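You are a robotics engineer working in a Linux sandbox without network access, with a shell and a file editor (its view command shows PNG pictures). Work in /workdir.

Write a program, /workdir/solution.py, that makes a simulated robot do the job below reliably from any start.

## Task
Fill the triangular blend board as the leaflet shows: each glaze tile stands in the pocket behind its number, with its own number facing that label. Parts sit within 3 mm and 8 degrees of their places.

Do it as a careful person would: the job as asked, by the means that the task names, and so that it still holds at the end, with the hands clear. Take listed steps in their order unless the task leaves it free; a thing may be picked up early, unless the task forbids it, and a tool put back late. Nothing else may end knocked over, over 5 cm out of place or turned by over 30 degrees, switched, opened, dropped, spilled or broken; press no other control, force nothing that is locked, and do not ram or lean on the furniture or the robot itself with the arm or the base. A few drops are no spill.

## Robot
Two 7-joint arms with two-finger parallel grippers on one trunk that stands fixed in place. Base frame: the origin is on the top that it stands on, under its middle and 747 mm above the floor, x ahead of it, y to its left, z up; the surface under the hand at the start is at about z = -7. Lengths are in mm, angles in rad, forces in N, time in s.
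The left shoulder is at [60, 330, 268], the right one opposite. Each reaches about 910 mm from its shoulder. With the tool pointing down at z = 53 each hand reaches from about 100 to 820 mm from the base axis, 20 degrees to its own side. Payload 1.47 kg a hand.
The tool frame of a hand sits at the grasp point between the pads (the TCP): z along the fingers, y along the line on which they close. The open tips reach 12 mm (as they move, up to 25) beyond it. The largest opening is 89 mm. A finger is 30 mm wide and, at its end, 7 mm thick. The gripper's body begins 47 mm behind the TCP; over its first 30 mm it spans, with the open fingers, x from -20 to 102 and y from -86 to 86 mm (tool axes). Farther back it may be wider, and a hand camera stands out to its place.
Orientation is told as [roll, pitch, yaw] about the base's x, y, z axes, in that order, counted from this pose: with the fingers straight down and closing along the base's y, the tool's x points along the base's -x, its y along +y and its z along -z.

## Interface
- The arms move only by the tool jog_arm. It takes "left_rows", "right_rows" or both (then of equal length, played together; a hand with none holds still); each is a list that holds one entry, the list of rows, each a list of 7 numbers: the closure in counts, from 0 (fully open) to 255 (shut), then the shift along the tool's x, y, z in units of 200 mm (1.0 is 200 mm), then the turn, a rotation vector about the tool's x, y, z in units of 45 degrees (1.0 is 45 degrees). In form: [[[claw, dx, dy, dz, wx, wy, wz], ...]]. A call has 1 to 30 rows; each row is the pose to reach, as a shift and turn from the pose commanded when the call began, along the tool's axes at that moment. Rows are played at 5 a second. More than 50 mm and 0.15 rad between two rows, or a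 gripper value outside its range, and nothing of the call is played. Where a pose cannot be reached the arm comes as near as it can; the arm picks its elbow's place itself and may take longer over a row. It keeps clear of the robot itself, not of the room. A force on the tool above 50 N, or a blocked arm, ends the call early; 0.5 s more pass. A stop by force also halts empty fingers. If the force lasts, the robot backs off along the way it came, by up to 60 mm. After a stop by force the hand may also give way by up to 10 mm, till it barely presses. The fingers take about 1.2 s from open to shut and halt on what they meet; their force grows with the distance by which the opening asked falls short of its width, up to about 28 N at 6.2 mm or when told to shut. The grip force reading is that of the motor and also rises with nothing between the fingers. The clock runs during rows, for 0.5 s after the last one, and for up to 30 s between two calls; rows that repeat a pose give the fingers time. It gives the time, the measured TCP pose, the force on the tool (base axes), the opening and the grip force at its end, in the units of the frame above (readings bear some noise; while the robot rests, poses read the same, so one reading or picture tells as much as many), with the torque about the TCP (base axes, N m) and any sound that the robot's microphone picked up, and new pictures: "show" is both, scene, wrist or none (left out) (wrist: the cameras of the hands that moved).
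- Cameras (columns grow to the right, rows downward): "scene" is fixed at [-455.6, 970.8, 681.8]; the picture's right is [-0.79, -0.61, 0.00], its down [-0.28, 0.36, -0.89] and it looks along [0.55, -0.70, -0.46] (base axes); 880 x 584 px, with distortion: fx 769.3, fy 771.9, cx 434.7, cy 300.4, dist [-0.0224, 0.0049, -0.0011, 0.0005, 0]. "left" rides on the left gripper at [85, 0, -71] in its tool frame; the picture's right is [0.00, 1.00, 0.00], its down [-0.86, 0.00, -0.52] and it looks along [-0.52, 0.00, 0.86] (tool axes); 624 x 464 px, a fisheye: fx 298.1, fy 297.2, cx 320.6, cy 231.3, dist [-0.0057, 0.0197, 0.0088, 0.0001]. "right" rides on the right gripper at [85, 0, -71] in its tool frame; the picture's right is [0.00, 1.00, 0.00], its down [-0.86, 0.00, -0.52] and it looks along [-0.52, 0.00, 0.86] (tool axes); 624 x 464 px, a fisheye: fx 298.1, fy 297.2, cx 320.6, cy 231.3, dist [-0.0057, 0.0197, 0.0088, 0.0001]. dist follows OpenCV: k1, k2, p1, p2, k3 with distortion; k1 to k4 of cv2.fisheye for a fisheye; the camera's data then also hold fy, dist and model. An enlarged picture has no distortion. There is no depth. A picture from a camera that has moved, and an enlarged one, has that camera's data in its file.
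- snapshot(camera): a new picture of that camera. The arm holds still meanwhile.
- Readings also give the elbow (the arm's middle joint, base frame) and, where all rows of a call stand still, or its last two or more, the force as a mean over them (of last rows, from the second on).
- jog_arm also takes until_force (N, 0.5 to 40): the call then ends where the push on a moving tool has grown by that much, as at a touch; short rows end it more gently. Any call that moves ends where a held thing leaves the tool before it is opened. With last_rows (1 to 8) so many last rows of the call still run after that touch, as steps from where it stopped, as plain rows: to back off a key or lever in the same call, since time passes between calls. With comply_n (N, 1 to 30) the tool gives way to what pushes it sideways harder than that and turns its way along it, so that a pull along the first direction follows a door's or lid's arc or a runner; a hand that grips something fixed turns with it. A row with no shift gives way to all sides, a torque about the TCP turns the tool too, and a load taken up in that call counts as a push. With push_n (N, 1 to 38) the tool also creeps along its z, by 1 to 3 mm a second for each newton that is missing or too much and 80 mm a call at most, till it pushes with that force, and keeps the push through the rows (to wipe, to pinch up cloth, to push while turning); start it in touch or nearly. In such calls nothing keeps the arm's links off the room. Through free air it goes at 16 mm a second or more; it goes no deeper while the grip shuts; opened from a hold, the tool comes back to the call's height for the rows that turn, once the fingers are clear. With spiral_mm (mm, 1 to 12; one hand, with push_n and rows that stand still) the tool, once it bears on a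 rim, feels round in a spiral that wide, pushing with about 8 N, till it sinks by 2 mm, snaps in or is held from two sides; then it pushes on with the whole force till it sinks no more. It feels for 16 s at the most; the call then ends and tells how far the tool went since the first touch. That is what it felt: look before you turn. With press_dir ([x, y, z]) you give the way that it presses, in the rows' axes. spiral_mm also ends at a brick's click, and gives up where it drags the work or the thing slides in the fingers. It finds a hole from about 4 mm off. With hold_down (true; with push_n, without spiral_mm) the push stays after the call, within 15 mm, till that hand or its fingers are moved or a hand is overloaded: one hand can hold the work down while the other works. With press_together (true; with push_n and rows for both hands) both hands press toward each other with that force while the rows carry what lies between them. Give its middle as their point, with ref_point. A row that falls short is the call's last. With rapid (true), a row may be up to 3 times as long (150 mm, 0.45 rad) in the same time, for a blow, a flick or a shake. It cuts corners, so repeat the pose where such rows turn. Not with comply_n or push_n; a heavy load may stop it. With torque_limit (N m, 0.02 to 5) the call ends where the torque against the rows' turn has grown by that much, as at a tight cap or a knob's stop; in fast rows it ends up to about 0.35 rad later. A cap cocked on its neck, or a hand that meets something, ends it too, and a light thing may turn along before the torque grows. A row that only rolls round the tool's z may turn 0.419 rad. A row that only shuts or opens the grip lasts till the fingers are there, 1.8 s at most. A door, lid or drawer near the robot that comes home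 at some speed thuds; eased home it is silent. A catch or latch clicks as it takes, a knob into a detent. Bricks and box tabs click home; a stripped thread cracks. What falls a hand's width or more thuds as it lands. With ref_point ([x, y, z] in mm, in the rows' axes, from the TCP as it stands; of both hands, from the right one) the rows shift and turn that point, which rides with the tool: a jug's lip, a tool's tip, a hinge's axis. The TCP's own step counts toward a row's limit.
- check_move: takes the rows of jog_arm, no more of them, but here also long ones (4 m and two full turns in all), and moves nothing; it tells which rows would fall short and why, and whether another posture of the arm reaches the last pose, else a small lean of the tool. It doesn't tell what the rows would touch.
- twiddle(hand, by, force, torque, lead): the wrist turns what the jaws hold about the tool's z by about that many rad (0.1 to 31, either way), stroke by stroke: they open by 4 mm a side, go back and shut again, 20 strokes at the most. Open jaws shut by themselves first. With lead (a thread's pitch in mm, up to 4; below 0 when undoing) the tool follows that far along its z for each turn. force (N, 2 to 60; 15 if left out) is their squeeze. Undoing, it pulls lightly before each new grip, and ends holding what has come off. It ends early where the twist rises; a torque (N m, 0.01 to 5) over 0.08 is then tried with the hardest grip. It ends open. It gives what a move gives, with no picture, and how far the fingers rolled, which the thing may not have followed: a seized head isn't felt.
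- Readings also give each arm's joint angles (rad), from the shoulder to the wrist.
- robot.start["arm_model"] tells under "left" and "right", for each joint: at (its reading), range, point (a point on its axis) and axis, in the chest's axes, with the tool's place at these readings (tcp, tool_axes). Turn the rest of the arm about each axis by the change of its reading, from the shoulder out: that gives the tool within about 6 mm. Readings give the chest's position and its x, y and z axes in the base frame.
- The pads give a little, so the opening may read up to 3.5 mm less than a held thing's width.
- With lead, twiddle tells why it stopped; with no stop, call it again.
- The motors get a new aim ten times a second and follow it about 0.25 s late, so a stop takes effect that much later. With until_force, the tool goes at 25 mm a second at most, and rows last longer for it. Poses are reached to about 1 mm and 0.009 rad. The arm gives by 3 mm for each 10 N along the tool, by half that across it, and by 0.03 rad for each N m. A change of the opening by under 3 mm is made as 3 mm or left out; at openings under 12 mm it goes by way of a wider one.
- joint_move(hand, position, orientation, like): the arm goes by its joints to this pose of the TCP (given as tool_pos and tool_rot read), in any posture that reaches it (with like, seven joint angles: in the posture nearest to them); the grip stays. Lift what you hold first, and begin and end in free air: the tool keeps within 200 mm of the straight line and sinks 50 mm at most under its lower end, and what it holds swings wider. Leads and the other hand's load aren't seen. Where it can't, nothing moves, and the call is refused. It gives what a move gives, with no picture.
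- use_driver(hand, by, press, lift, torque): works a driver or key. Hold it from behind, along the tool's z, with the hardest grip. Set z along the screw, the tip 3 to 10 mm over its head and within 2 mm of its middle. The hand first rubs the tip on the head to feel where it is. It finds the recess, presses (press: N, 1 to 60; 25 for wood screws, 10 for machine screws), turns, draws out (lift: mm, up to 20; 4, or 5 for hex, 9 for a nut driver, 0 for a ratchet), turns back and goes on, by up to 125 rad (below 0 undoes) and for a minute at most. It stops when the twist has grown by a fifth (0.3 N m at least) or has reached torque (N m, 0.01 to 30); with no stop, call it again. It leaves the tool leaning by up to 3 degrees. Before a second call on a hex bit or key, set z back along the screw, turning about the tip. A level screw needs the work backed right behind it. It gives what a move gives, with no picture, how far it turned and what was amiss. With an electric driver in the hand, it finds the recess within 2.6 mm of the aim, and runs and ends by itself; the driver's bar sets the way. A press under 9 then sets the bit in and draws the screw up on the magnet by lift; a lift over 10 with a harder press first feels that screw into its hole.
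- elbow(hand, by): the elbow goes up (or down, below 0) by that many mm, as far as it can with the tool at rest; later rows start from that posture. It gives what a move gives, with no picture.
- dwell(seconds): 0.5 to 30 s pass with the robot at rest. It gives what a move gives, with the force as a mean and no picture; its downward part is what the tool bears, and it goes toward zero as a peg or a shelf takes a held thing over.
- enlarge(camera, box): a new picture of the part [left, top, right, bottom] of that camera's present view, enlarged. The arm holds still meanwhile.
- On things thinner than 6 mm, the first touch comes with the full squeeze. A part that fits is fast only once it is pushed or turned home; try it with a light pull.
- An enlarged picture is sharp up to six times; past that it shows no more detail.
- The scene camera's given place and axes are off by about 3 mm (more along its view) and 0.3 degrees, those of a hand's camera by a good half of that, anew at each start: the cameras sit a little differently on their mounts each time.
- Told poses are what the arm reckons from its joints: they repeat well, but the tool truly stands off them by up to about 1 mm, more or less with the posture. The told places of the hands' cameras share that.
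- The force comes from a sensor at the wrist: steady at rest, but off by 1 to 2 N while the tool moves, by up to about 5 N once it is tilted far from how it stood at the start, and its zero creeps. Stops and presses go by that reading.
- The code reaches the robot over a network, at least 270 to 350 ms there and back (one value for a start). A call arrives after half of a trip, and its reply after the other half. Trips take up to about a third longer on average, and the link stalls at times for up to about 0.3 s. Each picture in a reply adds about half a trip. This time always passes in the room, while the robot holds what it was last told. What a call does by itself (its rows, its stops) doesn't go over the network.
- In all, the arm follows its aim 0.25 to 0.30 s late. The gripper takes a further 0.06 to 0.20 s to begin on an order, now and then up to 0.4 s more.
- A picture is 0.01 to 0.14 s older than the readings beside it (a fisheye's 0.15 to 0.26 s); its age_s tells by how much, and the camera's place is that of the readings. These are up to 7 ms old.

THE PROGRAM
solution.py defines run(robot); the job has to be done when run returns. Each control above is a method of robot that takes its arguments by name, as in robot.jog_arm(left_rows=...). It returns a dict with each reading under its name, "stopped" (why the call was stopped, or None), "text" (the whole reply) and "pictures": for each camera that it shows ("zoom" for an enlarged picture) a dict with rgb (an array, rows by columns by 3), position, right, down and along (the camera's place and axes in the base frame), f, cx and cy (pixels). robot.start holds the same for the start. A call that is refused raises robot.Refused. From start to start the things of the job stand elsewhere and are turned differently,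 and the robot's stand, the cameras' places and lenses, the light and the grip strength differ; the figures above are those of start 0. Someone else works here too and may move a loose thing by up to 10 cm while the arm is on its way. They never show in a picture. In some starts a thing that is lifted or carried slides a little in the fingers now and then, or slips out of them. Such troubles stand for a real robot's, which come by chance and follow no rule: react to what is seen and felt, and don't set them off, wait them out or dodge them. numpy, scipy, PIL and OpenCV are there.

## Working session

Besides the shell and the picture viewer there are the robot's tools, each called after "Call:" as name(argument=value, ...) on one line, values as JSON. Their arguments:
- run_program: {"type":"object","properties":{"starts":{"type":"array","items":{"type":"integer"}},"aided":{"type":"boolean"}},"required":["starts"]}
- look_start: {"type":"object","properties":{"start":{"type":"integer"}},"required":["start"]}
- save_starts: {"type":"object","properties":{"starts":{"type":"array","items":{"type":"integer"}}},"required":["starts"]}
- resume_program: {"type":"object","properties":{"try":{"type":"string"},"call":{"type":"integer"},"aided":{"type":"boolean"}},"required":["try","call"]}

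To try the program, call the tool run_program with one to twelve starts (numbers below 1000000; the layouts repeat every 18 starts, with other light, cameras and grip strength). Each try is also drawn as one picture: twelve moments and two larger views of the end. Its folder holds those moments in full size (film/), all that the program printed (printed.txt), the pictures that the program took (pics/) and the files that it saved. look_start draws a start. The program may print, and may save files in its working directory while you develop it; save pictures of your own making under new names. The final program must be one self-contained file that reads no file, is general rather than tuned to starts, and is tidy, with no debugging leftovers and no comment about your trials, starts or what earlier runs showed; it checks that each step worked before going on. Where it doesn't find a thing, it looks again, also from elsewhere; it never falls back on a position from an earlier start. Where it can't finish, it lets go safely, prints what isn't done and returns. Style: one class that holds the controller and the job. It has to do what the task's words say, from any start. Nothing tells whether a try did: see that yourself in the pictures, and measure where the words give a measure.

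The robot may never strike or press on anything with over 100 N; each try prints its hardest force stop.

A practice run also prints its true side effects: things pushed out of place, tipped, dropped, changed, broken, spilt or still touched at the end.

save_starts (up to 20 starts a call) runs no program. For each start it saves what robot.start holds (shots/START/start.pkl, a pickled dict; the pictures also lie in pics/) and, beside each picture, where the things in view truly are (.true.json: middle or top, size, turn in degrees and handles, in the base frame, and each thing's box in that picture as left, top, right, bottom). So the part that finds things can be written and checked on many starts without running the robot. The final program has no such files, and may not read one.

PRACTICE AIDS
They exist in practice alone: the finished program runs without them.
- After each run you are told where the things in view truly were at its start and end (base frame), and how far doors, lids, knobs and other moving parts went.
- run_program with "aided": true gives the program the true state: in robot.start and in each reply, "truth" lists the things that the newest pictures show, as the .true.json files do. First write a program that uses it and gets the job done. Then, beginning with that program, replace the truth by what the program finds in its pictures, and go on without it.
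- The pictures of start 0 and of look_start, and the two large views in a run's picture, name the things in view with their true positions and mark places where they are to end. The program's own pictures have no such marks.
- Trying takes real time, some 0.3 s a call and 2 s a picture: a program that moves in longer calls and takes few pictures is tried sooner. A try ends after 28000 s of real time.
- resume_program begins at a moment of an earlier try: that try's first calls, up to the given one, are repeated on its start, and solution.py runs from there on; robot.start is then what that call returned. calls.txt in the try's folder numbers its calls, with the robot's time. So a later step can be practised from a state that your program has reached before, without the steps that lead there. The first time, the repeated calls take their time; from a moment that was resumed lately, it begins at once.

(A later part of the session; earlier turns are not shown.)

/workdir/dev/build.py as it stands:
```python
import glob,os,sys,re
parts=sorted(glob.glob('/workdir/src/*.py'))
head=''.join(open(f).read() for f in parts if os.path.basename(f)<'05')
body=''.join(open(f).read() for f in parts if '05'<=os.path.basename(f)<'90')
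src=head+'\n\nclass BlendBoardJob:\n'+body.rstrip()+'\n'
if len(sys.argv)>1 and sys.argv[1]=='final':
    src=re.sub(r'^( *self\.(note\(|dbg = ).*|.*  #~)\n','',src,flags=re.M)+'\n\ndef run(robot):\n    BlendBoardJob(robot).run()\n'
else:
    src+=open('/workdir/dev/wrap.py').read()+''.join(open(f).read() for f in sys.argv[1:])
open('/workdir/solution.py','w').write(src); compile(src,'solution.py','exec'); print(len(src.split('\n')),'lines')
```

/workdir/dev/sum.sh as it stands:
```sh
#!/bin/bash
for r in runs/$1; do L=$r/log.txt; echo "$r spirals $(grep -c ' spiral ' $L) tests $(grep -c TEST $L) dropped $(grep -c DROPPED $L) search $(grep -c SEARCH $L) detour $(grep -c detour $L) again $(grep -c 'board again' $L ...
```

```bash
cd /workdir && dev/sum.sh '034_*' 4; python3 dev/build.py final && awk 'length>120' solution.py; grep -n -E 'note\(|dbg|#~|open\(|pickle|truth' solution.py; python3 -m pyflakes solution.py 2>&1 | head; cp solution.py dev/final_v4.py; rm -rf /tmp/src_v4; cp -r src /tmp/src_v4; diff dev/final_v3.py solution.py; tail -5 solution.py
```

```text
runs/034_start0 spirals 0 tests 7 dropped 7 search 7 detour 1 again 0 cal 8 14 15 0.83 minread 0.76 minaim 0.78 minver 0.86 cpu 275.39 seated 15 BAD {}
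[156 t297] read 1.0 13 [0.97 0.83] not it
[160 t309] read 1.0 12 [0.95 0.83] not it
runs/034_start2 spirals 2 tests 7 dropped 7 search 8 detour 1 again 0 cal 8 14 15 0.83 minread 0.79 minaim 0.6 minver 0.87 cpu 165.89 seated 15 BAD {}
runs/034_start5 spirals 1 tests 7 dropped 8 search 8 detour 0 again 0 cal 8 14 15 0.83 minread 0.76 minaim 0.6 minver 0.83 cpu 288.66 seated 15 BAD {}
[898 t1765] STOP jog_arm stopped in row 11 (right hand): the held thing left the tool; the commanded pose is now the measured one 
runs/034_start9 spirals 2 tests 7 dropped 8 search 8 detour 0 again 0 cal 8 14 15 0.8 minread 0.81 minaim 0.87 minver 0.88 cpu 139.19 seated 15 BAD {}
[496 t933] REFUSED joint_move it found no way there; nothing moved
[833 t1585] STOP jog_arm stopped in row 3 (right hand): the held thing left the tool; the commanded pose is now the measured one [
1590 lines
python3.13: No module named pyflakes
58,60c58,63
< # point at, how far short of that the tool point stays, the width there and the room added to it on the way in.
< GRIPS = [(1, 44, 8, 12.3, 18), (0, 44, 8, 31, 18), (1, 44, 20, 12.3, 11), (0, 44, 20, 31, 11),
<          (1, 32, 14, 12.3, 11), (0, 18, 16, 31, 11), (1, 0, 16, 24, 11), (2, 29, 8, 58, 12)]
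---
> # point at, how far short of that and aside the tool point stays, the width there and the room added on the way in.
> # The finger tips have to reach the box of half size GRIP_PATCH round the point that they aim at.
> GRIPS = [(1, 44, 8, 0, 12.3, 18), (0, 44, 8, 0, 31, 18), (1, 44, 20, 0, 12.3, 11), (0, 44, 20, 0, 31, 11),
>          (1, 32, 14, 0, 12.3, 11), (0, 18, 16, 0, 31, 11), (1, 0, 16, 0, 24, 11), (2, 29, 8, 0, 59, 11),
>          (2, 29, 8, 10, 59, 10), (2, 29, 8, -10, 59, 10)]
> GRIP_PATCH = (11, 2, 9)
997,999c1000,1003
<         """Whether a tile at this pose would touch something without reaching into it, and has not proved a mirage."""
<         body, corners = (self.apply(pose, self.scale * points) for points in (SLAB_POINTS, TILE_CORNERS))
<         return (self.distance_to_things(np.vstack([body, body - 16 * pose[:3, 2]])).min() > 1
---
>         """Whether a tile at this pose would touch something, take up no other thing's room and is no known mirage."""
>         slab, corners = (self.apply(pose, self.scale * points) for points in (SLAB_POINTS, TILE_CORNERS))
>         body = np.vstack([slab, slab - 16 * pose[:3, 2]])
>         return (all(self.distance_to_things(body) >= np.minimum(1, self.box_distance(body, BASE_PLATES)))
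1054c1058
<         axis, height, short, width, room = kind
---
>         axis, height, short, aside, width, room = kind
1062c1066
<             tool[:3, 3] = target - short * tool[:3, 2]
---
>             tool[:3, 3] = target - short * tool[:3, 2] + aside * tool[:3, 0]
1065,1066c1069,1072
<             found.append(Record(held=np.linalg.inv(tool) @ pose, width=width, opening=width + room, lean=lean,
<                                 cost=25 * abs(lean) + sign + 4 * min(GRIPS.index(kind), 3)))
---
>             held = np.linalg.inv(tool) @ pose
>             if (target - tool[:3, 3]) @ tool[:3, 2] - np.abs(held[2, :3]) @ GRIP_PATCH < self.finger_reach(width):
>                 found.append(Record(held=held, width=width, opening=width + room, lean=lean,
>                                     cost=25 * abs(lean) + sign + 4 * min(GRIPS.index(kind), 3)))
        print(f"Not done: tiles {missing} are not in their pockets." if missing else "All tiles are in their pockets.")


def run(robot):
    BlendBoardJob(robot).run()
```

Call:
run_program(starts=[127,128,129,130,131,132,133,134,135], aided=false)

```text
start 127: the program ran to its end; ended at 778 s after 463 calls; force stops 0; side effects: none; picture: runs/035_start127/film.png
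truly, at the start (base frame, mm): number one tile middle [432.0, 444.0, 27.0], turned -93.0 degrees; number two tile middle [112.0, -58.0, 27.0], turned -136.0 degrees; number three tile middle [513.0, 394.0, 27.0], turned -72.0 degrees; number four tile middle [129.0, 59.0, 28.0], turned -83.0 degrees; number five tile middle [444.0, 564.0, 28.0], turned 51.0 degrees; number six tile middle [336.0, -14.0, 28.0], turned -89.0 degrees; number seven tile middle [174.0, 462.0, 27.0], turned -140.0 degrees; number eight tile middle [528.0, 481.0, 27.0], turned -104.0 degrees; number nine tile middle [375.0, 502.0, 27.0], turned -92.0 degrees; number ten tile middle [356.0, -87.0, 27.0], turned -100.0 degrees; number eleven tile middle [408.0, -32.0, 28.0], turned -69.0 degrees; number twelve tile middle [221.0, 600.0, 27.0], turned -59.0 degrees; number thirteen tile middle [517.0, 550.0, 27.0], turned -117.0 degrees; number fourteen tile middle [280.0, -76.0, 28.0], turned -48.0 degrees; number fifteen tile middle [268.0, 9.0, 28.0], turned -89.0 degrees; leaflet middle [637.0, 102.0, 121.0], turned -94.0 degrees
truly, at the end (base frame, mm): number one tile middle [499.0, 210.0, 50.0], turned -96.0 degrees; number two tile middle [450.0, 246.0, 50.0], turned -96.0 degrees; number three tile middle [444.0, 186.0, 50.0], turned -96.0 degrees; number four tile middle [400.0, 280.0, 50.0], turned -96.0 degrees; number five tile middle [395.0, 221.0, 50.0], turned -96.0 degrees; number six tile middle [388.0, 161.0, 50.0], turned -96.0 degrees; number seven tile middle [352.0, 316.0, 50.0], turned -96.0 degrees; number eight tile middle [346.0, 256.0, 50.0], turned -96.0 degrees; number nine tile middle [340.0, 197.0, 50.0], turned -96.0 degrees; number ten tile middle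 [333.0, 138.0, 50.0], turned -96.0 degrees; number eleven tile middle [303.0, 351.0, 51.0], turned -96.0 degrees; number twelve tile middle [297.0, 291.0, 50.0], turned -96.0 degrees; number thirteen tile middle [291.0, 231.0, 50.0], turned -96.0 degrees; number fourteen tile middle [285.0, 172.0, 50.0], turned -96.0 degrees; number fifteen tile middle [278.0, 114.0, 51.0], turned -96.0 degrees; blend board middle [391.0, 221.0, 12.0], turned -96.0 degrees
All tiles are in their pockets.

start 128: the program ran to its end; ended at 901 s after 506 calls; force stops 0; side effects: none; picture: runs/035_start128/film.png
truly, at the start (base frame, mm): number one tile middle [367.0, 283.0, 18.0], turned -86.0 degrees; number two tile middle [158.0, -209.0, 18.0], turned -56.0 degrees; number three tile middle [416.0, 248.0, 18.0], turned -97.0 degrees; number four tile middle [224.0, -200.0, 19.0], turned -50.0 degrees; number five tile middle [245.0, 352.0, 19.0], turned -84.0 degrees; number six tile middle [414.0, -133.0, 19.0], turned -99.0 degrees; number seven tile middle [313.0, 319.0, 18.0], turned -103.0 degrees; number eight tile middle [476.0, 303.0, 18.0], turned -126.0 degrees; number nine tile middle [385.0, 360.0, 18.0], turned -129.0 degrees; number ten tile middle [451.0, -261.0, 18.0], turned -163.0 degrees; number eleven tile middle [517.0, -198.0, 19.0], turned -59.0 degrees; number twelve tile middle [217.0, 417.0, 18.0], turned -84.0 degrees; number thirteen tile middle [364.0, 444.0, 18.0], turned 58.0 degrees; number fourteen tile middle [293.0, -234.0, 19.0], turned -158.0 degrees; number fifteen tile middle [364.0, -193.0, 19.0], turned -88.0 degrees; blend board middle [383.0, 57.0, 4.0], turned -92.0 degrees
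truly, at the end (base frame, mm): number one tile middle [484.0, 54.0, 39.0], turned -92.0 degrees; number two tile middle [437.0, 84.0, 39.0], turned -92.0 degrees; number three tile middle [435.0, 28.0, 39.0], turned -92.0 degrees; number four tile middle [388.0, 112.0, 40.0], turned -92.0 degrees; number five tile middle [387.0, 57.0, 40.0], turned -91.0 degrees; number six tile middle [385.0, 2.0, 40.0], turned -92.0 degrees; number seven tile middle [341.0, 141.0, 39.0], turned -92.0 degrees; number eight tile middle [339.0, 86.0, 39.0], turned -92.0 degrees; number nine tile middle [337.0, 31.0, 39.0], turned -91.0 degrees; number ten tile middle [336.0, -25.0, 39.0], turned -91.0 degrees; number eleven tile middle [293.0, 171.0, 40.0], turned -92.0 degrees; number twelve tile middle [291.0, 115.0, 39.0], turned -92.0 degrees; number thirteen tile middle [289.0, 60.0, 39.0], turned -92.0 degrees; number fourteen tile middle [288.0, 4.0, 40.0], turned -92.0 degrees; number fifteen tile middle [286.0, -50.0, 40.0], turned -92.0 degrees; blend board middle [383.0, 57.0, 4.0], turned -92.0 degrees
All tiles are in their pockets.

start 129: the program ran to its end; ended at 1032 s after 558 calls; force stops 0; side effects: none; picture: runs/035_start129/film.png
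truly, at the start (base frame, mm): number one tile middle [385.0, 306.0, 22.0], turned -77.0 degrees; number two tile middle [350.0, -300.0, 21.0], turned -102.0 degrees; number three tile middle [320.0, 279.0, 22.0], turned -94.0 degrees; number four tile middle [161.0, -178.0, 22.0], turned -70.0 degrees; number five tile middle [165.0, 410.0, 22.0], turned 139.0 degrees; number six tile middle [410.0, -133.0, 22.0], turned -82.0 degrees; number seven tile middle [135.0, 239.0, 22.0], turned -69.0 degrees; number eight tile middle [445.0, 329.0, 21.0], turned -101.0 degrees; number nine tile middle [300.0, 360.0, 21.0], turned -91.0 degrees; number ten tile middle [477.0, -178.0, 21.0], turned -98.0 degrees; number eleven tile middle [430.0, -200.0, 22.0], turned -107.0 degrees; number thirteen tile middle [455.0, 442.0, 22.0], turned -102.0 degrees; number fourteen tile middle [212.0, -289.0, 22.0], turned -42.0 degrees; number fifteen tile middle [338.0, -152.0, 22.0], turned -112.0 degrees; leaflet middle [640.0, -12.0, 122.0], turned -86.0 degrees; blend board middle [366.0, 66.0, 6.0], turned -89.0 degrees
truly, at the end (base frame, mm): number one tile middle [477.0, 68.0, 45.0], turned -89.0 degrees; number two tile middle [423.0, 97.0, 45.0], turned -89.0 degrees; number three tile middle [424.0, 36.0, 45.0], turned -89.0 degrees; number four tile middle [369.0, 126.0, 45.0], turned -88.0 degrees; number five tile middle [370.0, 66.0, 45.0], turned -89.0 degrees; number six tile middle [371.0, 5.0, 45.0], turned -88.0 degrees; number seven tile middle [314.0, 155.0, 45.0], turned -88.0 degrees; number eight tile middle [315.0, 95.0, 45.0], turned -89.0 degrees; number nine tile middle [317.0, 34.0, 44.0], turned -88.0 degrees; number ten tile middle [319.0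, -27.0, 44.0], turned -89.0 degrees; number eleven tile middle [260.0, 185.0, 45.0], turned -89.0 degrees; number twelve tile middle [261.0, 124.0, 45.0], turned -89.0 degrees; number thirteen tile middle [262.0, 63.0, 45.0], turned -89.0 degrees; number fourteen tile middle [264.0, 2.0, 45.0], turned -89.0 degrees; number fifteen tile middle [266.0, -59.0, 45.0], turned -89.0 degrees; blend board middle [366.0, 66.0, 6.0], turned -89.0 degrees
All tiles are in their pockets.

start 130: the program ran to its end; ended at 771 s after 467 calls; force stops 0; side effects: none; picture: runs/035_start130/film.png
truly, at the start (base frame, mm): number one tile middle [338.0, 466.0, 26.0], turned -85.0 degrees; number two tile middle [135.0, -177.0, 26.0], turned -66.0 degrees; number three tile middle [378.0, 409.0, 26.0], turned -95.0 degrees; number four tile middle [174.0, 86.0, 26.0], turned -99.0 degrees; number five tile middle [319.0, 547.0, 26.0], turned -86.0 degrees; number six tile middle [503.0, 2.0, 26.0], turned -96.0 degrees; number seven tile middle [218.0, 319.0, 26.0], turned -134.0 degrees; number eight tile middle [497.0, 453.0, 26.0], turned -119.0 degrees; number nine tile middle [427.0, 475.0, 26.0], turned 29.0 degrees; number ten tile middle [206.0, -82.0, 26.0], turned -124.0 degrees; number eleven tile middle [398.0, -82.0, 27.0], turned -93.0 degrees; number twelve tile middle [327.0, 614.0, 26.0], turned 27.0 degrees; number thirteen tile middle [280.0, 443.0, 26.0], turned 18.0 degrees; number fourteen tile middle [330.0, -3.0, 26.0], turned -96.0 degrees; number fifteen tile middle [387.0, -24.0, 27.0], turned -87.0 degrees; blend board middle [388.0, 204.0, 12.0], turned -94.0 degrees
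truly, at the end (base frame, mm): number one tile middle [489.0, 195.0, 47.0], turned -94.0 degrees; number two tile middle [443.0, 227.0, 47.0], turned -94.0 degrees; number three tile middle [439.0, 171.0, 47.0], turned -94.0 degrees; number four tile middle [396.0, 259.0, 47.0], turned -94.0 degrees; number five tile middle [392.0, 204.0, 48.0], turned -94.0 degrees; number six tile middle [387.0, 148.0, 48.0], turned -94.0 degrees; number seven tile middle [349.0, 290.0, 47.0], turned -94.0 degrees; number eight tile middle [344.0, 235.0, 47.0], turned -94.0 degrees; number nine tile middle [340.0, 180.0, 47.0], turned -94.0 degrees; number ten tile middle [336.0, 123.0, 47.0], turned -94.0 degrees; number eleven tile middle [302.0, 322.0, 48.0], turned -94.0 degrees; number twelve tile middle [297.0, 266.0, 47.0], turned -94.0 degrees; number thirteen tile middle [294.0, 210.0, 47.0], turned -94.0 degrees; number fourteen tile middle [290.0, 154.0, 47.0], turned -94.0 degrees; number fifteen tile middle [286.0, 100.0, 48.0], turned -94.0 degrees; blend board middle [388.0, 204.0, 12.0], turned -94.0 degrees
All tiles are in their pockets.

start 131: the program ran to its end; ended at 877 s after 521 calls; force stops 0; side effects: none; picture: runs/035_start131/film.png
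truly, at the start (base frame, mm): number one tile middle [276.0, 281.0, 29.0], turned 19.0 degrees; number two tile middle [186.0, -259.0, 29.0], turned 75.0 degrees; number three tile middle [354.0, 265.0, 29.0], turned -68.0 degrees; number four tile middle [108.0, -135.0, 29.0], turned -52.0 degrees; number five tile middle [319.0, 416.0, 30.0], turned -86.0 degrees; number six tile middle [397.0, -156.0, 30.0], turned -80.0 degrees; number seven tile middle [184.0, 283.0, 29.0], turned -90.0 degrees; number eight tile middle [433.0, 362.0, 29.0], turned 12.0 degrees; number nine tile middle [368.0, 332.0, 29.0], turned -92.0 degrees; number ten tile middle [317.0, -236.0, 29.0], turned -47.0 degrees; number eleven tile middle [522.0, -175.0, 30.0], turned -86.0 degrees; number twelve tile middle [150.0, 403.0, 29.0], turned -123.0 degrees; number thirteen tile middle [213.0, 429.0, 29.0], turned -116.0 degrees; number fourteen tile middle [252.0, -175.0, 29.0], turned 39.0 degrees; number fifteen tile middle [342.0, -150.0, 30.0], turned -105.0 degrees; leaflet middle [619.0, 139.0, 125.0], turned -91.0 degrees
truly, at the end (base frame, mm): number one tile middle [451.0, 68.0, 51.0], turned -86.0 degrees; number two tile middle [399.0, 94.0, 51.0], turned -86.0 degrees; number three tile middle [403.0, 36.0, 51.0], turned -86.0 degrees; number four tile middle [346.0, 121.0, 52.0], turned -87.0 degrees; number five tile middle [350.0, 62.0, 52.0], turned -86.0 degrees; number six tile middle [353.0, 5.0, 52.0], turned -86.0 degrees; number seven tile middle [293.0, 146.0, 51.0], turned -87.0 degrees; number eight tile middle [297.0, 88.0, 51.0], turned -86.0 degrees; number nine tile middle [300.0, 30.0, 51.0], turned -87.0 degrees; number ten tile middle [304.0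, -28.0, 51.0], turned -86.0 degrees; number eleven tile middle [241.0, 172.0, 52.0], turned -87.0 degrees; number twelve tile middle [244.0, 114.0, 51.0], turned -86.0 degrees; number thirteen tile middle [248.0, 57.0, 51.0], turned -87.0 degrees; number fourteen tile middle [252.0, -2.0, 52.0], turned -86.0 degrees; number fifteen tile middle [254.0, -60.0, 52.0], turned -86.0 degrees; blend board middle [346.0, 62.0, 14.0], turned -86.0 degrees
All tiles are in their pockets.

start 132: the program ran to its end; ended at 877 s after 497 calls; force stops 0; side effects: none; picture: runs/035_start132/film.png
truly, at the start (base frame, mm): number one tile middle [331.0, 6.0, 21.0], turned -131.0 degrees; number two tile middle [245.0, -547.0, 21.0], turned -50.0 degrees; number three tile middle [389.0, -37.0, 21.0], turned -87.0 degrees; number four tile middle [171.0, -440.0, 21.0], turned -80.0 degrees; number five tile middle [151.0, -39.0, 21.0], turned -80.0 degrees; number six tile middle [491.0, -317.0, 21.0], turned -87.0 degrees; number seven tile middle [333.0, 61.0, 21.0], turned 105.0 degrees; number eight tile middle [456.0, 41.0, 21.0], turned -10.0 degrees; number nine tile middle [200.0, 79.0, 20.0], turned 47.0 degrees; number ten tile middle [446.0, -502.0, 20.0], turned -85.0 degrees; number eleven tile middle [385.0, -496.0, 21.0], turned -98.0 degrees; number twelve tile middle [271.0, 89.0, 21.0], turned -120.0 degrees; number thirteen tile middle [231.0, 148.0, 21.0], turned -85.0 degrees; number fourteen tile middle [136.0, -532.0, 21.0], turned -125.0 degrees; number fifteen tile middle [228.0, -432.0, 21.0], turned -95.0 degrees; leaflet middle [624.0, -245.0, 131.0], turned -89.0 degrees
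truly, at the end (base frame, mm): number one tile middle [454.0, -221.0, 42.0], turned -88.0 degrees; number two tile middle [405.0, -194.0, 42.0], turned -88.0 degrees; number three tile middle [407.0, -249.0, 42.0], turned -88.0 degrees; number four tile middle [356.0, -168.0, 42.0], turned -89.0 degrees; number five tile middle [357.0, -222.0, 42.0], turned -89.0 degrees; number six tile middle [358.0, -279.0, 42.0], turned -88.0 degrees; number seven tile middle [306.0, -141.0, 42.0], turned -89.0 degrees; number eight tile middle [307.0, -196.0, 42.0], turned -89.0 degrees; number nine tile middle [308.0, -252.0, 41.0], turned -89.0 degrees; number ten tile middle [310.0, -307.0, 41.0], turned -89.0 degrees; number eleven tile middle [257.0, -114.0, 42.0], turned -88.0 degrees; number twelve tile middle [258.0, -169.0, 42.0], turned -89.0 degrees; number thirteen tile middle [259.0, -225.0, 42.0], turned -88.0 degrees; number fourteen tile middle [260.0, -281.0, 42.0], turned -89.0 degrees; number fifteen tile middle [262.0, -337.0, 42.0], turned -89.0 degrees; blend board middle [353.0, -223.0, 6.0], turned -89.0 degrees
All tiles are in their pockets.

start 133: the program ran to its end; ended at 897 s after 510 calls; force stops 0; side effects: none; picture: runs/035_start133/film.png
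truly, at the start (base frame, mm): number one tile middle [389.0, 332.0, 28.0], turned -111.0 degrees; number two tile middle [266.0, -277.0, 28.0], turned 178.0 degrees; number three tile middle [510.0, 268.0, 28.0], turned -83.0 degrees; number four tile middle [104.0, -73.0, 28.0], turned -78.0 degrees; number five tile middle [203.0, 375.0, 28.0], turned -90.0 degrees; number six tile middle [385.0, -108.0, 28.0], turned -93.0 degrees; number seven tile middle [270.0, 360.0, 28.0], turned -62.0 degrees; number eight tile middle [481.0, 355.0, 28.0], turned -94.0 degrees; number nine tile middle [343.0, 387.0, 27.0], turned -30.0 degrees; number ten tile middle [314.0, -218.0, 27.0], turned -100.0 degrees; number eleven tile middle [404.0, -195.0, 28.0], turned -71.0 degrees; number twelve tile middle [174.0, 498.0, 28.0], turned -97.0 degrees; number thirteen tile middle [269.0, 468.0, 28.0], turned -108.0 degrees; number fourteen tile middle [115.0, -152.0, 28.0], turned -79.0 degrees; number fifteen tile middle [309.0, -150.0, 28.0], turned -117.0 degrees; leaflet middle [637.0, -11.0, 137.0], turned -100.0 degrees
truly, at the end (base frame, mm): number one tile middle [472.0, 75.0, 51.0], turned -96.0 degrees; number two tile middle [423.0, 111.0, 51.0], turned -96.0 degrees; number three tile middle [415.0, 51.0, 51.0], turned -96.0 degrees; number four tile middle [373.0, 147.0, 51.0], turned -96.0 degrees; number five tile middle [366.0, 87.0, 51.0], turned -97.0 degrees; number six tile middle [359.0, 27.0, 51.0], turned -97.0 degrees; number seven tile middle [323.0, 183.0, 51.0], turned -96.0 degrees; number eight tile middle [317.0, 123.0, 51.0], turned -96.0 degrees; number nine tile middle [310.0, 63.0, 50.0], turned -96.0 degrees; number ten tile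 middle [303.0, 2.0, 50.0], turned -96.0 degrees; number eleven tile middle [274.0, 221.0, 51.0], turned -96.0 degrees; number twelve tile middle [267.0, 160.0, 51.0], turned -97.0 degrees; number thirteen tile middle [260.0, 99.0, 51.0], turned -97.0 degrees; number fourteen tile middle [253.0, 39.0, 51.0], turned -96.0 degrees; number fifteen tile middle [246.0, -21.0, 51.0], turned -96.0 degrees; blend board middle [362.0, 88.0, 12.0], turned -96.0 degrees
All tiles are in their pockets.

start 134: the program ran to its end; ended at 773 s after 474 calls; force stops 0; side effects: none; picture: runs/035_start134/film.png
truly, at the start (base frame, mm): number one tile middle [380.0, 469.0, 29.0], turned 135.0 degrees; number two tile middle [289.0, -184.0, 29.0], turned -91.0 degrees; number three tile middle [475.0, 432.0, 29.0], turned -76.0 degrees; number four tile middle [165.0, 66.0, 29.0], turned -96.0 degrees; number five tile middle [195.0, 400.0, 29.0], turned 24.0 degrees; number six tile middle [409.0, 16.0, 29.0], turned -88.0 degrees; number seven tile middle [251.0, 485.0, 29.0], turned -85.0 degrees; number eight tile middle [529.0, 424.0, 29.0], turned -62.0 degrees; number nine tile middle [445.0, 495.0, 28.0], turned 79.0 degrees; number ten tile middle [260.0, -80.0, 28.0], turned -151.0 degrees; number eleven tile middle [388.0, -54.0, 29.0], turned 3.0 degrees; number twelve tile middle [181.0, 586.0, 29.0], turned -78.0 degrees; number thirteen tile middle [421.0, 564.0, 29.0], turned -129.0 degrees; number fourteen tile middle [181.0, -107.0, 29.0], turned -121.0 degrees; number fifteen tile middle [273.0, -5.0, 29.0], turned -122.0 degrees; blend board middle [385.0, 210.0, 14.0], turned -94.0 degrees
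truly, at the end (base frame, mm): number one tile middle [493.0, 201.0, 51.0], turned -94.0 degrees; number two tile middle [442.0, 235.0, 51.0], turned -94.0 degrees; number three tile middle [438.0, 176.0, 51.0], turned -94.0 degrees; number four tile middle [392.0, 269.0, 52.0], turned -95.0 degrees; number five tile middle [389.0, 210.0, 52.0], turned -94.0 degrees; number six tile middle [384.0, 150.0, 52.0], turned -94.0 degrees; number seven tile middle [342.0, 303.0, 51.0], turned -94.0 degrees; number eight tile middle [338.0, 243.0, 51.0], turned -95.0 degrees; number nine tile middle [334.0, 184.0, 51.0], turned -94.0 degrees; number ten tile middle [329.0, 124.0, 51.0], turned -94.0 degrees; number eleven tile middle [293.0, 336.0, 52.0], turned -94.0 degrees; number twelve tile middle [288.0, 277.0, 51.0], turned -94.0 degrees; number thirteen tile middle [284.0, 218.0, 51.0], turned -94.0 degrees; number fourteen tile middle [280.0, 158.0, 52.0], turned -95.0 degrees; number fifteen tile middle [275.0, 98.0, 52.0], turned -94.0 degrees; blend board middle [385.0, 210.0, 13.0], turned -94.0 degrees
All tiles are in their pockets.

start 135: the program ran to its end; ended at 1077 s after 589 calls; force stops 0; side effects: none; picture: runs/035_start135/film.png
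truly, at the start (base frame, mm): number one tile middle [343.0, 280.0, 26.0], turned -99.0 degrees; number two tile middle [432.0, -308.0, 26.0], turned 176.0 degrees; number three tile middle [448.0, 261.0, 26.0], turned -84.0 degrees; number four tile middle [279.0, -175.0, 26.0], turned -104.0 degrees; number five tile middle [164.0, 366.0, 27.0], turned -72.0 degrees; number six tile middle [486.0, -109.0, 27.0], turned -84.0 degrees; number seven tile middle [119.0, 222.0, 26.0], turned -108.0 degrees; number eight tile middle [480.0, 325.0, 26.0], turned -52.0 degrees; number nine tile middle [241.0, 374.0, 26.0], turned -113.0 degrees; number ten tile middle [497.0, -232.0, 26.0], turned -122.0 degrees; number eleven tile middle [463.0, -162.0, 27.0], turned 168.0 degrees; number twelve tile middle [228.0, 423.0, 26.0], turned -83.0 degrees; number thirteen tile middle [245.0, 310.0, 26.0], turned -54.0 degrees; number fourteen tile middle [410.0, -198.0, 26.0], turned -99.0 degrees; number fifteen tile middle [378.0, -141.0, 27.0], turned -44.0 degrees; blend board middle [382.0, 68.0, 12.0], turned -84.0 degrees
truly, at the end (base frame, mm): number one tile middle [482.0, 78.0, 47.0], turned -84.0 degrees; number two tile middle [431.0, 101.0, 47.0], turned -84.0 degrees; number three tile middle [436.0, 46.0, 47.0], turned -84.0 degrees; number four tile middle [380.0, 123.0, 47.0], turned -84.0 degrees; number five tile middle [386.0, 68.0, 47.0], turned -84.0 degrees; number six tile middle [391.0, 14.0, 47.0], turned -84.0 degrees; number seven tile middle [330.0, 145.0, 47.0], turned -84.0 degrees; number eight tile middle [335.0, 91.0, 47.0], turned -84.0 degrees; number nine tile middle [341.0, 36.0, 47.0], turned -84.0 degrees; number ten tile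 middle [346.0, -18.0, 47.0], turned -84.0 degrees; number eleven tile middle [279.0, 168.0, 48.0], turned -84.0 degrees; number twelve tile middle [284.0, 114.0, 47.0], turned -84.0 degrees; number thirteen tile middle [290.0, 59.0, 47.0], turned -84.0 degrees; number fourteen tile middle [295.0, 5.0, 47.0], turned -85.0 degrees; number fifteen tile middle [301.0, -50.0, 48.0], turned -84.0 degrees; blend board middle [382.0, 68.0, 12.0], turned -84.0 degrees
A tile has slipped out of the fingers.
All tiles are in their pockets.
```

```bash
cd /workdir/dev && cat meas.py && python3 meas.py <<'E'
127: 499 210 50 -96; 450 246 50 -96; 444 186 50 -96; 400 280 50 -96; 395 221 50 -96; 388 161 50 -96; 352 316 50 -96; 346 256 50 -96; 340 197 50 -96; 333 138 50 -96; 303 351 51 -96; 297 291 50 -96; 291 231 50 -96; 285 172 50 -96; 278 114 51 -96; 391 221 12 -96
128: 484 54 39 -92; 437 84 39 -92; 435 28 39 -92; 388 112 40 -92; 387 57 40 -91; 385 2 40 -92; 341 141 39 -92; 339 86 39 -92; 337 31 39 -91; 336 -25 39 -91; 293 171 40 -92; 291 115 39 -92; 289 60 39 -92; 288 4 40 -92; 286 -50 40 -92; 383 57 4 -92
129: 477 68 45 -89; 423 97 45 -89; 424 36 45 -89; 369 126 45 -88; 370 66 45 -89; 371 5 45 -88; 314 155 45 -88; 315 95 45 -89; 317 34 44 -88; 319 -27 44 -89; 260 185 45 -89; 261 124 45 -89; 262 63 45 -89; 264 2 45 -89; 266 -59 45 -89; 366 66 6 -89
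130: 489 195 47 -94; 443 227 47 -94; 439 171 47 -94; 396 259 47 -94; 392 204 48 -94; 387 148 48 -94; 349 290 47 -94; 344 235 47 -94; 340 180 47 -94; 336 123 47 -94; 302 322 48 -94; 297 266 47 -94; 294 210 47 -94; 290 154 47 -94; 286 100 48 -94; 388 204 12 -94
131: 451 68 51 -86; 399 94 51 -86; 403 36 51 -86; 346 121 52 -87; 350 62 52 -86; 353 5 52 -86; 293 146 51 -87; 297 88 51 -86; 300 30 51 -87; 304 -28 51 -86; 241 172 52 -87; 244 114 51 -86; 248 57 51 -87; 252 -2 52 -86; 254 -60 52 -86; 346 62 14 -86
132: 454 -221 42 -88; 405 -194 42 -88; 407 -249 42 -88; 356 -168 42 -89; 357 -222 42 -89; 358 -279 42 -88; 306 -141 42 -89; 307 -196 42 -89; 308 -252 41 -89; 310 -307 41 -89; 257 -114 42 -88; 258 -169 42 -89; 259 -225 42 -88; 260 -281 42 -89; 262 -337 42 -89; 353 -223 6 -89
133: 472 75 51 -96; 423 111 51 -96; 415 51 51 -96; 373 147 51 -96; 366 87 51 -97; 359 27 51 -97; 323 183 51 -96; 317 123 51 -96; 310 63 50 -96; 303 2 50 -96; 274 221 51 -96; 267 160 51 -97; 260 99 51 -97; 253 39 51 -96; 246 -21 51 -96; 362 88 12 -96
134: 493 201 51 -94; 442 235 51 -94; 438 176 51 -94; 392 269 52 -95; 389 210 52 -94; 384 150 52 -94; 342 303 51 -94; 338 243 51 -95; 334 184 51 -94; 329 124 51 -94; 293 336 52 -94; 288 277 51 -94; 284 218 51 -94; 280 158 52 -95; 275 98 52 -94; 385 210 13 -94
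135: 482 78 47 -84; 431 101 47 -84; 436 46 47 -84; 380 123 47 -84; 386 68 47 -84; 391 14 47 -84; 330 145 47 -84; 335 91 47 -84; 341 36 47 -84; 346 -18 47 -84; 279 168 48 -84; 284 114 47 -84; 290 59 47 -84; 295 5 47 -85; 301 -50 48 -84; 382 68 12 -84
E
```

```text
import sys,numpy as np
P=np.array([(58*(i-r/2),102-51*r+3.5) for r in range(5) for i in range(r+1)])
for l in sys.stdin:
    if not l.strip(): continue
    n,rest=l.split(':'); A=np.array([[float(x) for x in t.split()] for t in rest.split(';')]); T,B=A[:15],A[15]
    z=T[:,0]+1j*T[:,1]-(B[0]+1j*B[1]); p=P[:,0]+1j*P[:,1]; c=(z*p.conj()).sum()/(abs(p)**2).sum()
    yaw=np.clip(np.degrees(np.angle(c)),B[3]-.5,B[3]+.5); k=abs(c); e=abs(z-k*np.exp(1j*np.radians(yaw))*p)
    print(n,'scale %.3f worst xy %.1f mm, worst z %.1f mm, worst turn %.0f deg'%(k,e.max(),abs(T[:,2]-B[2]-37*k).max(),abs(T[:,3]-B[3]).max()))
127 scale 1.026 worst xy 1.3 mm, worst z 1.0 mm, worst turn 0 deg
128 scale 0.953 worst xy 1.6 mm, worst z 0.7 mm, worst turn 1 deg
129 scale 1.050 worst xy 1.3 mm, worst z 0.9 mm, worst turn 1 deg
130 scale 0.961 worst xy 1.6 mm, worst z 0.6 mm, worst turn 0 deg
131 scale 1.001 worst xy 1.1 mm, worst z 1.0 mm, worst turn 1 deg
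132 scale 0.957 worst xy 1.4 mm, worst z 0.6 mm, worst turn 1 deg
133 scale 1.045 worst xy 1.4 mm, worst z 0.7 mm, worst turn 1 deg
134 scale 1.028 worst xy 1.3 mm, worst z 0.9 mm, worst turn 1 deg
135 scale 0.943 worst xy 1.0 mm, worst z 1.1 mm, worst turn 1 deg
```

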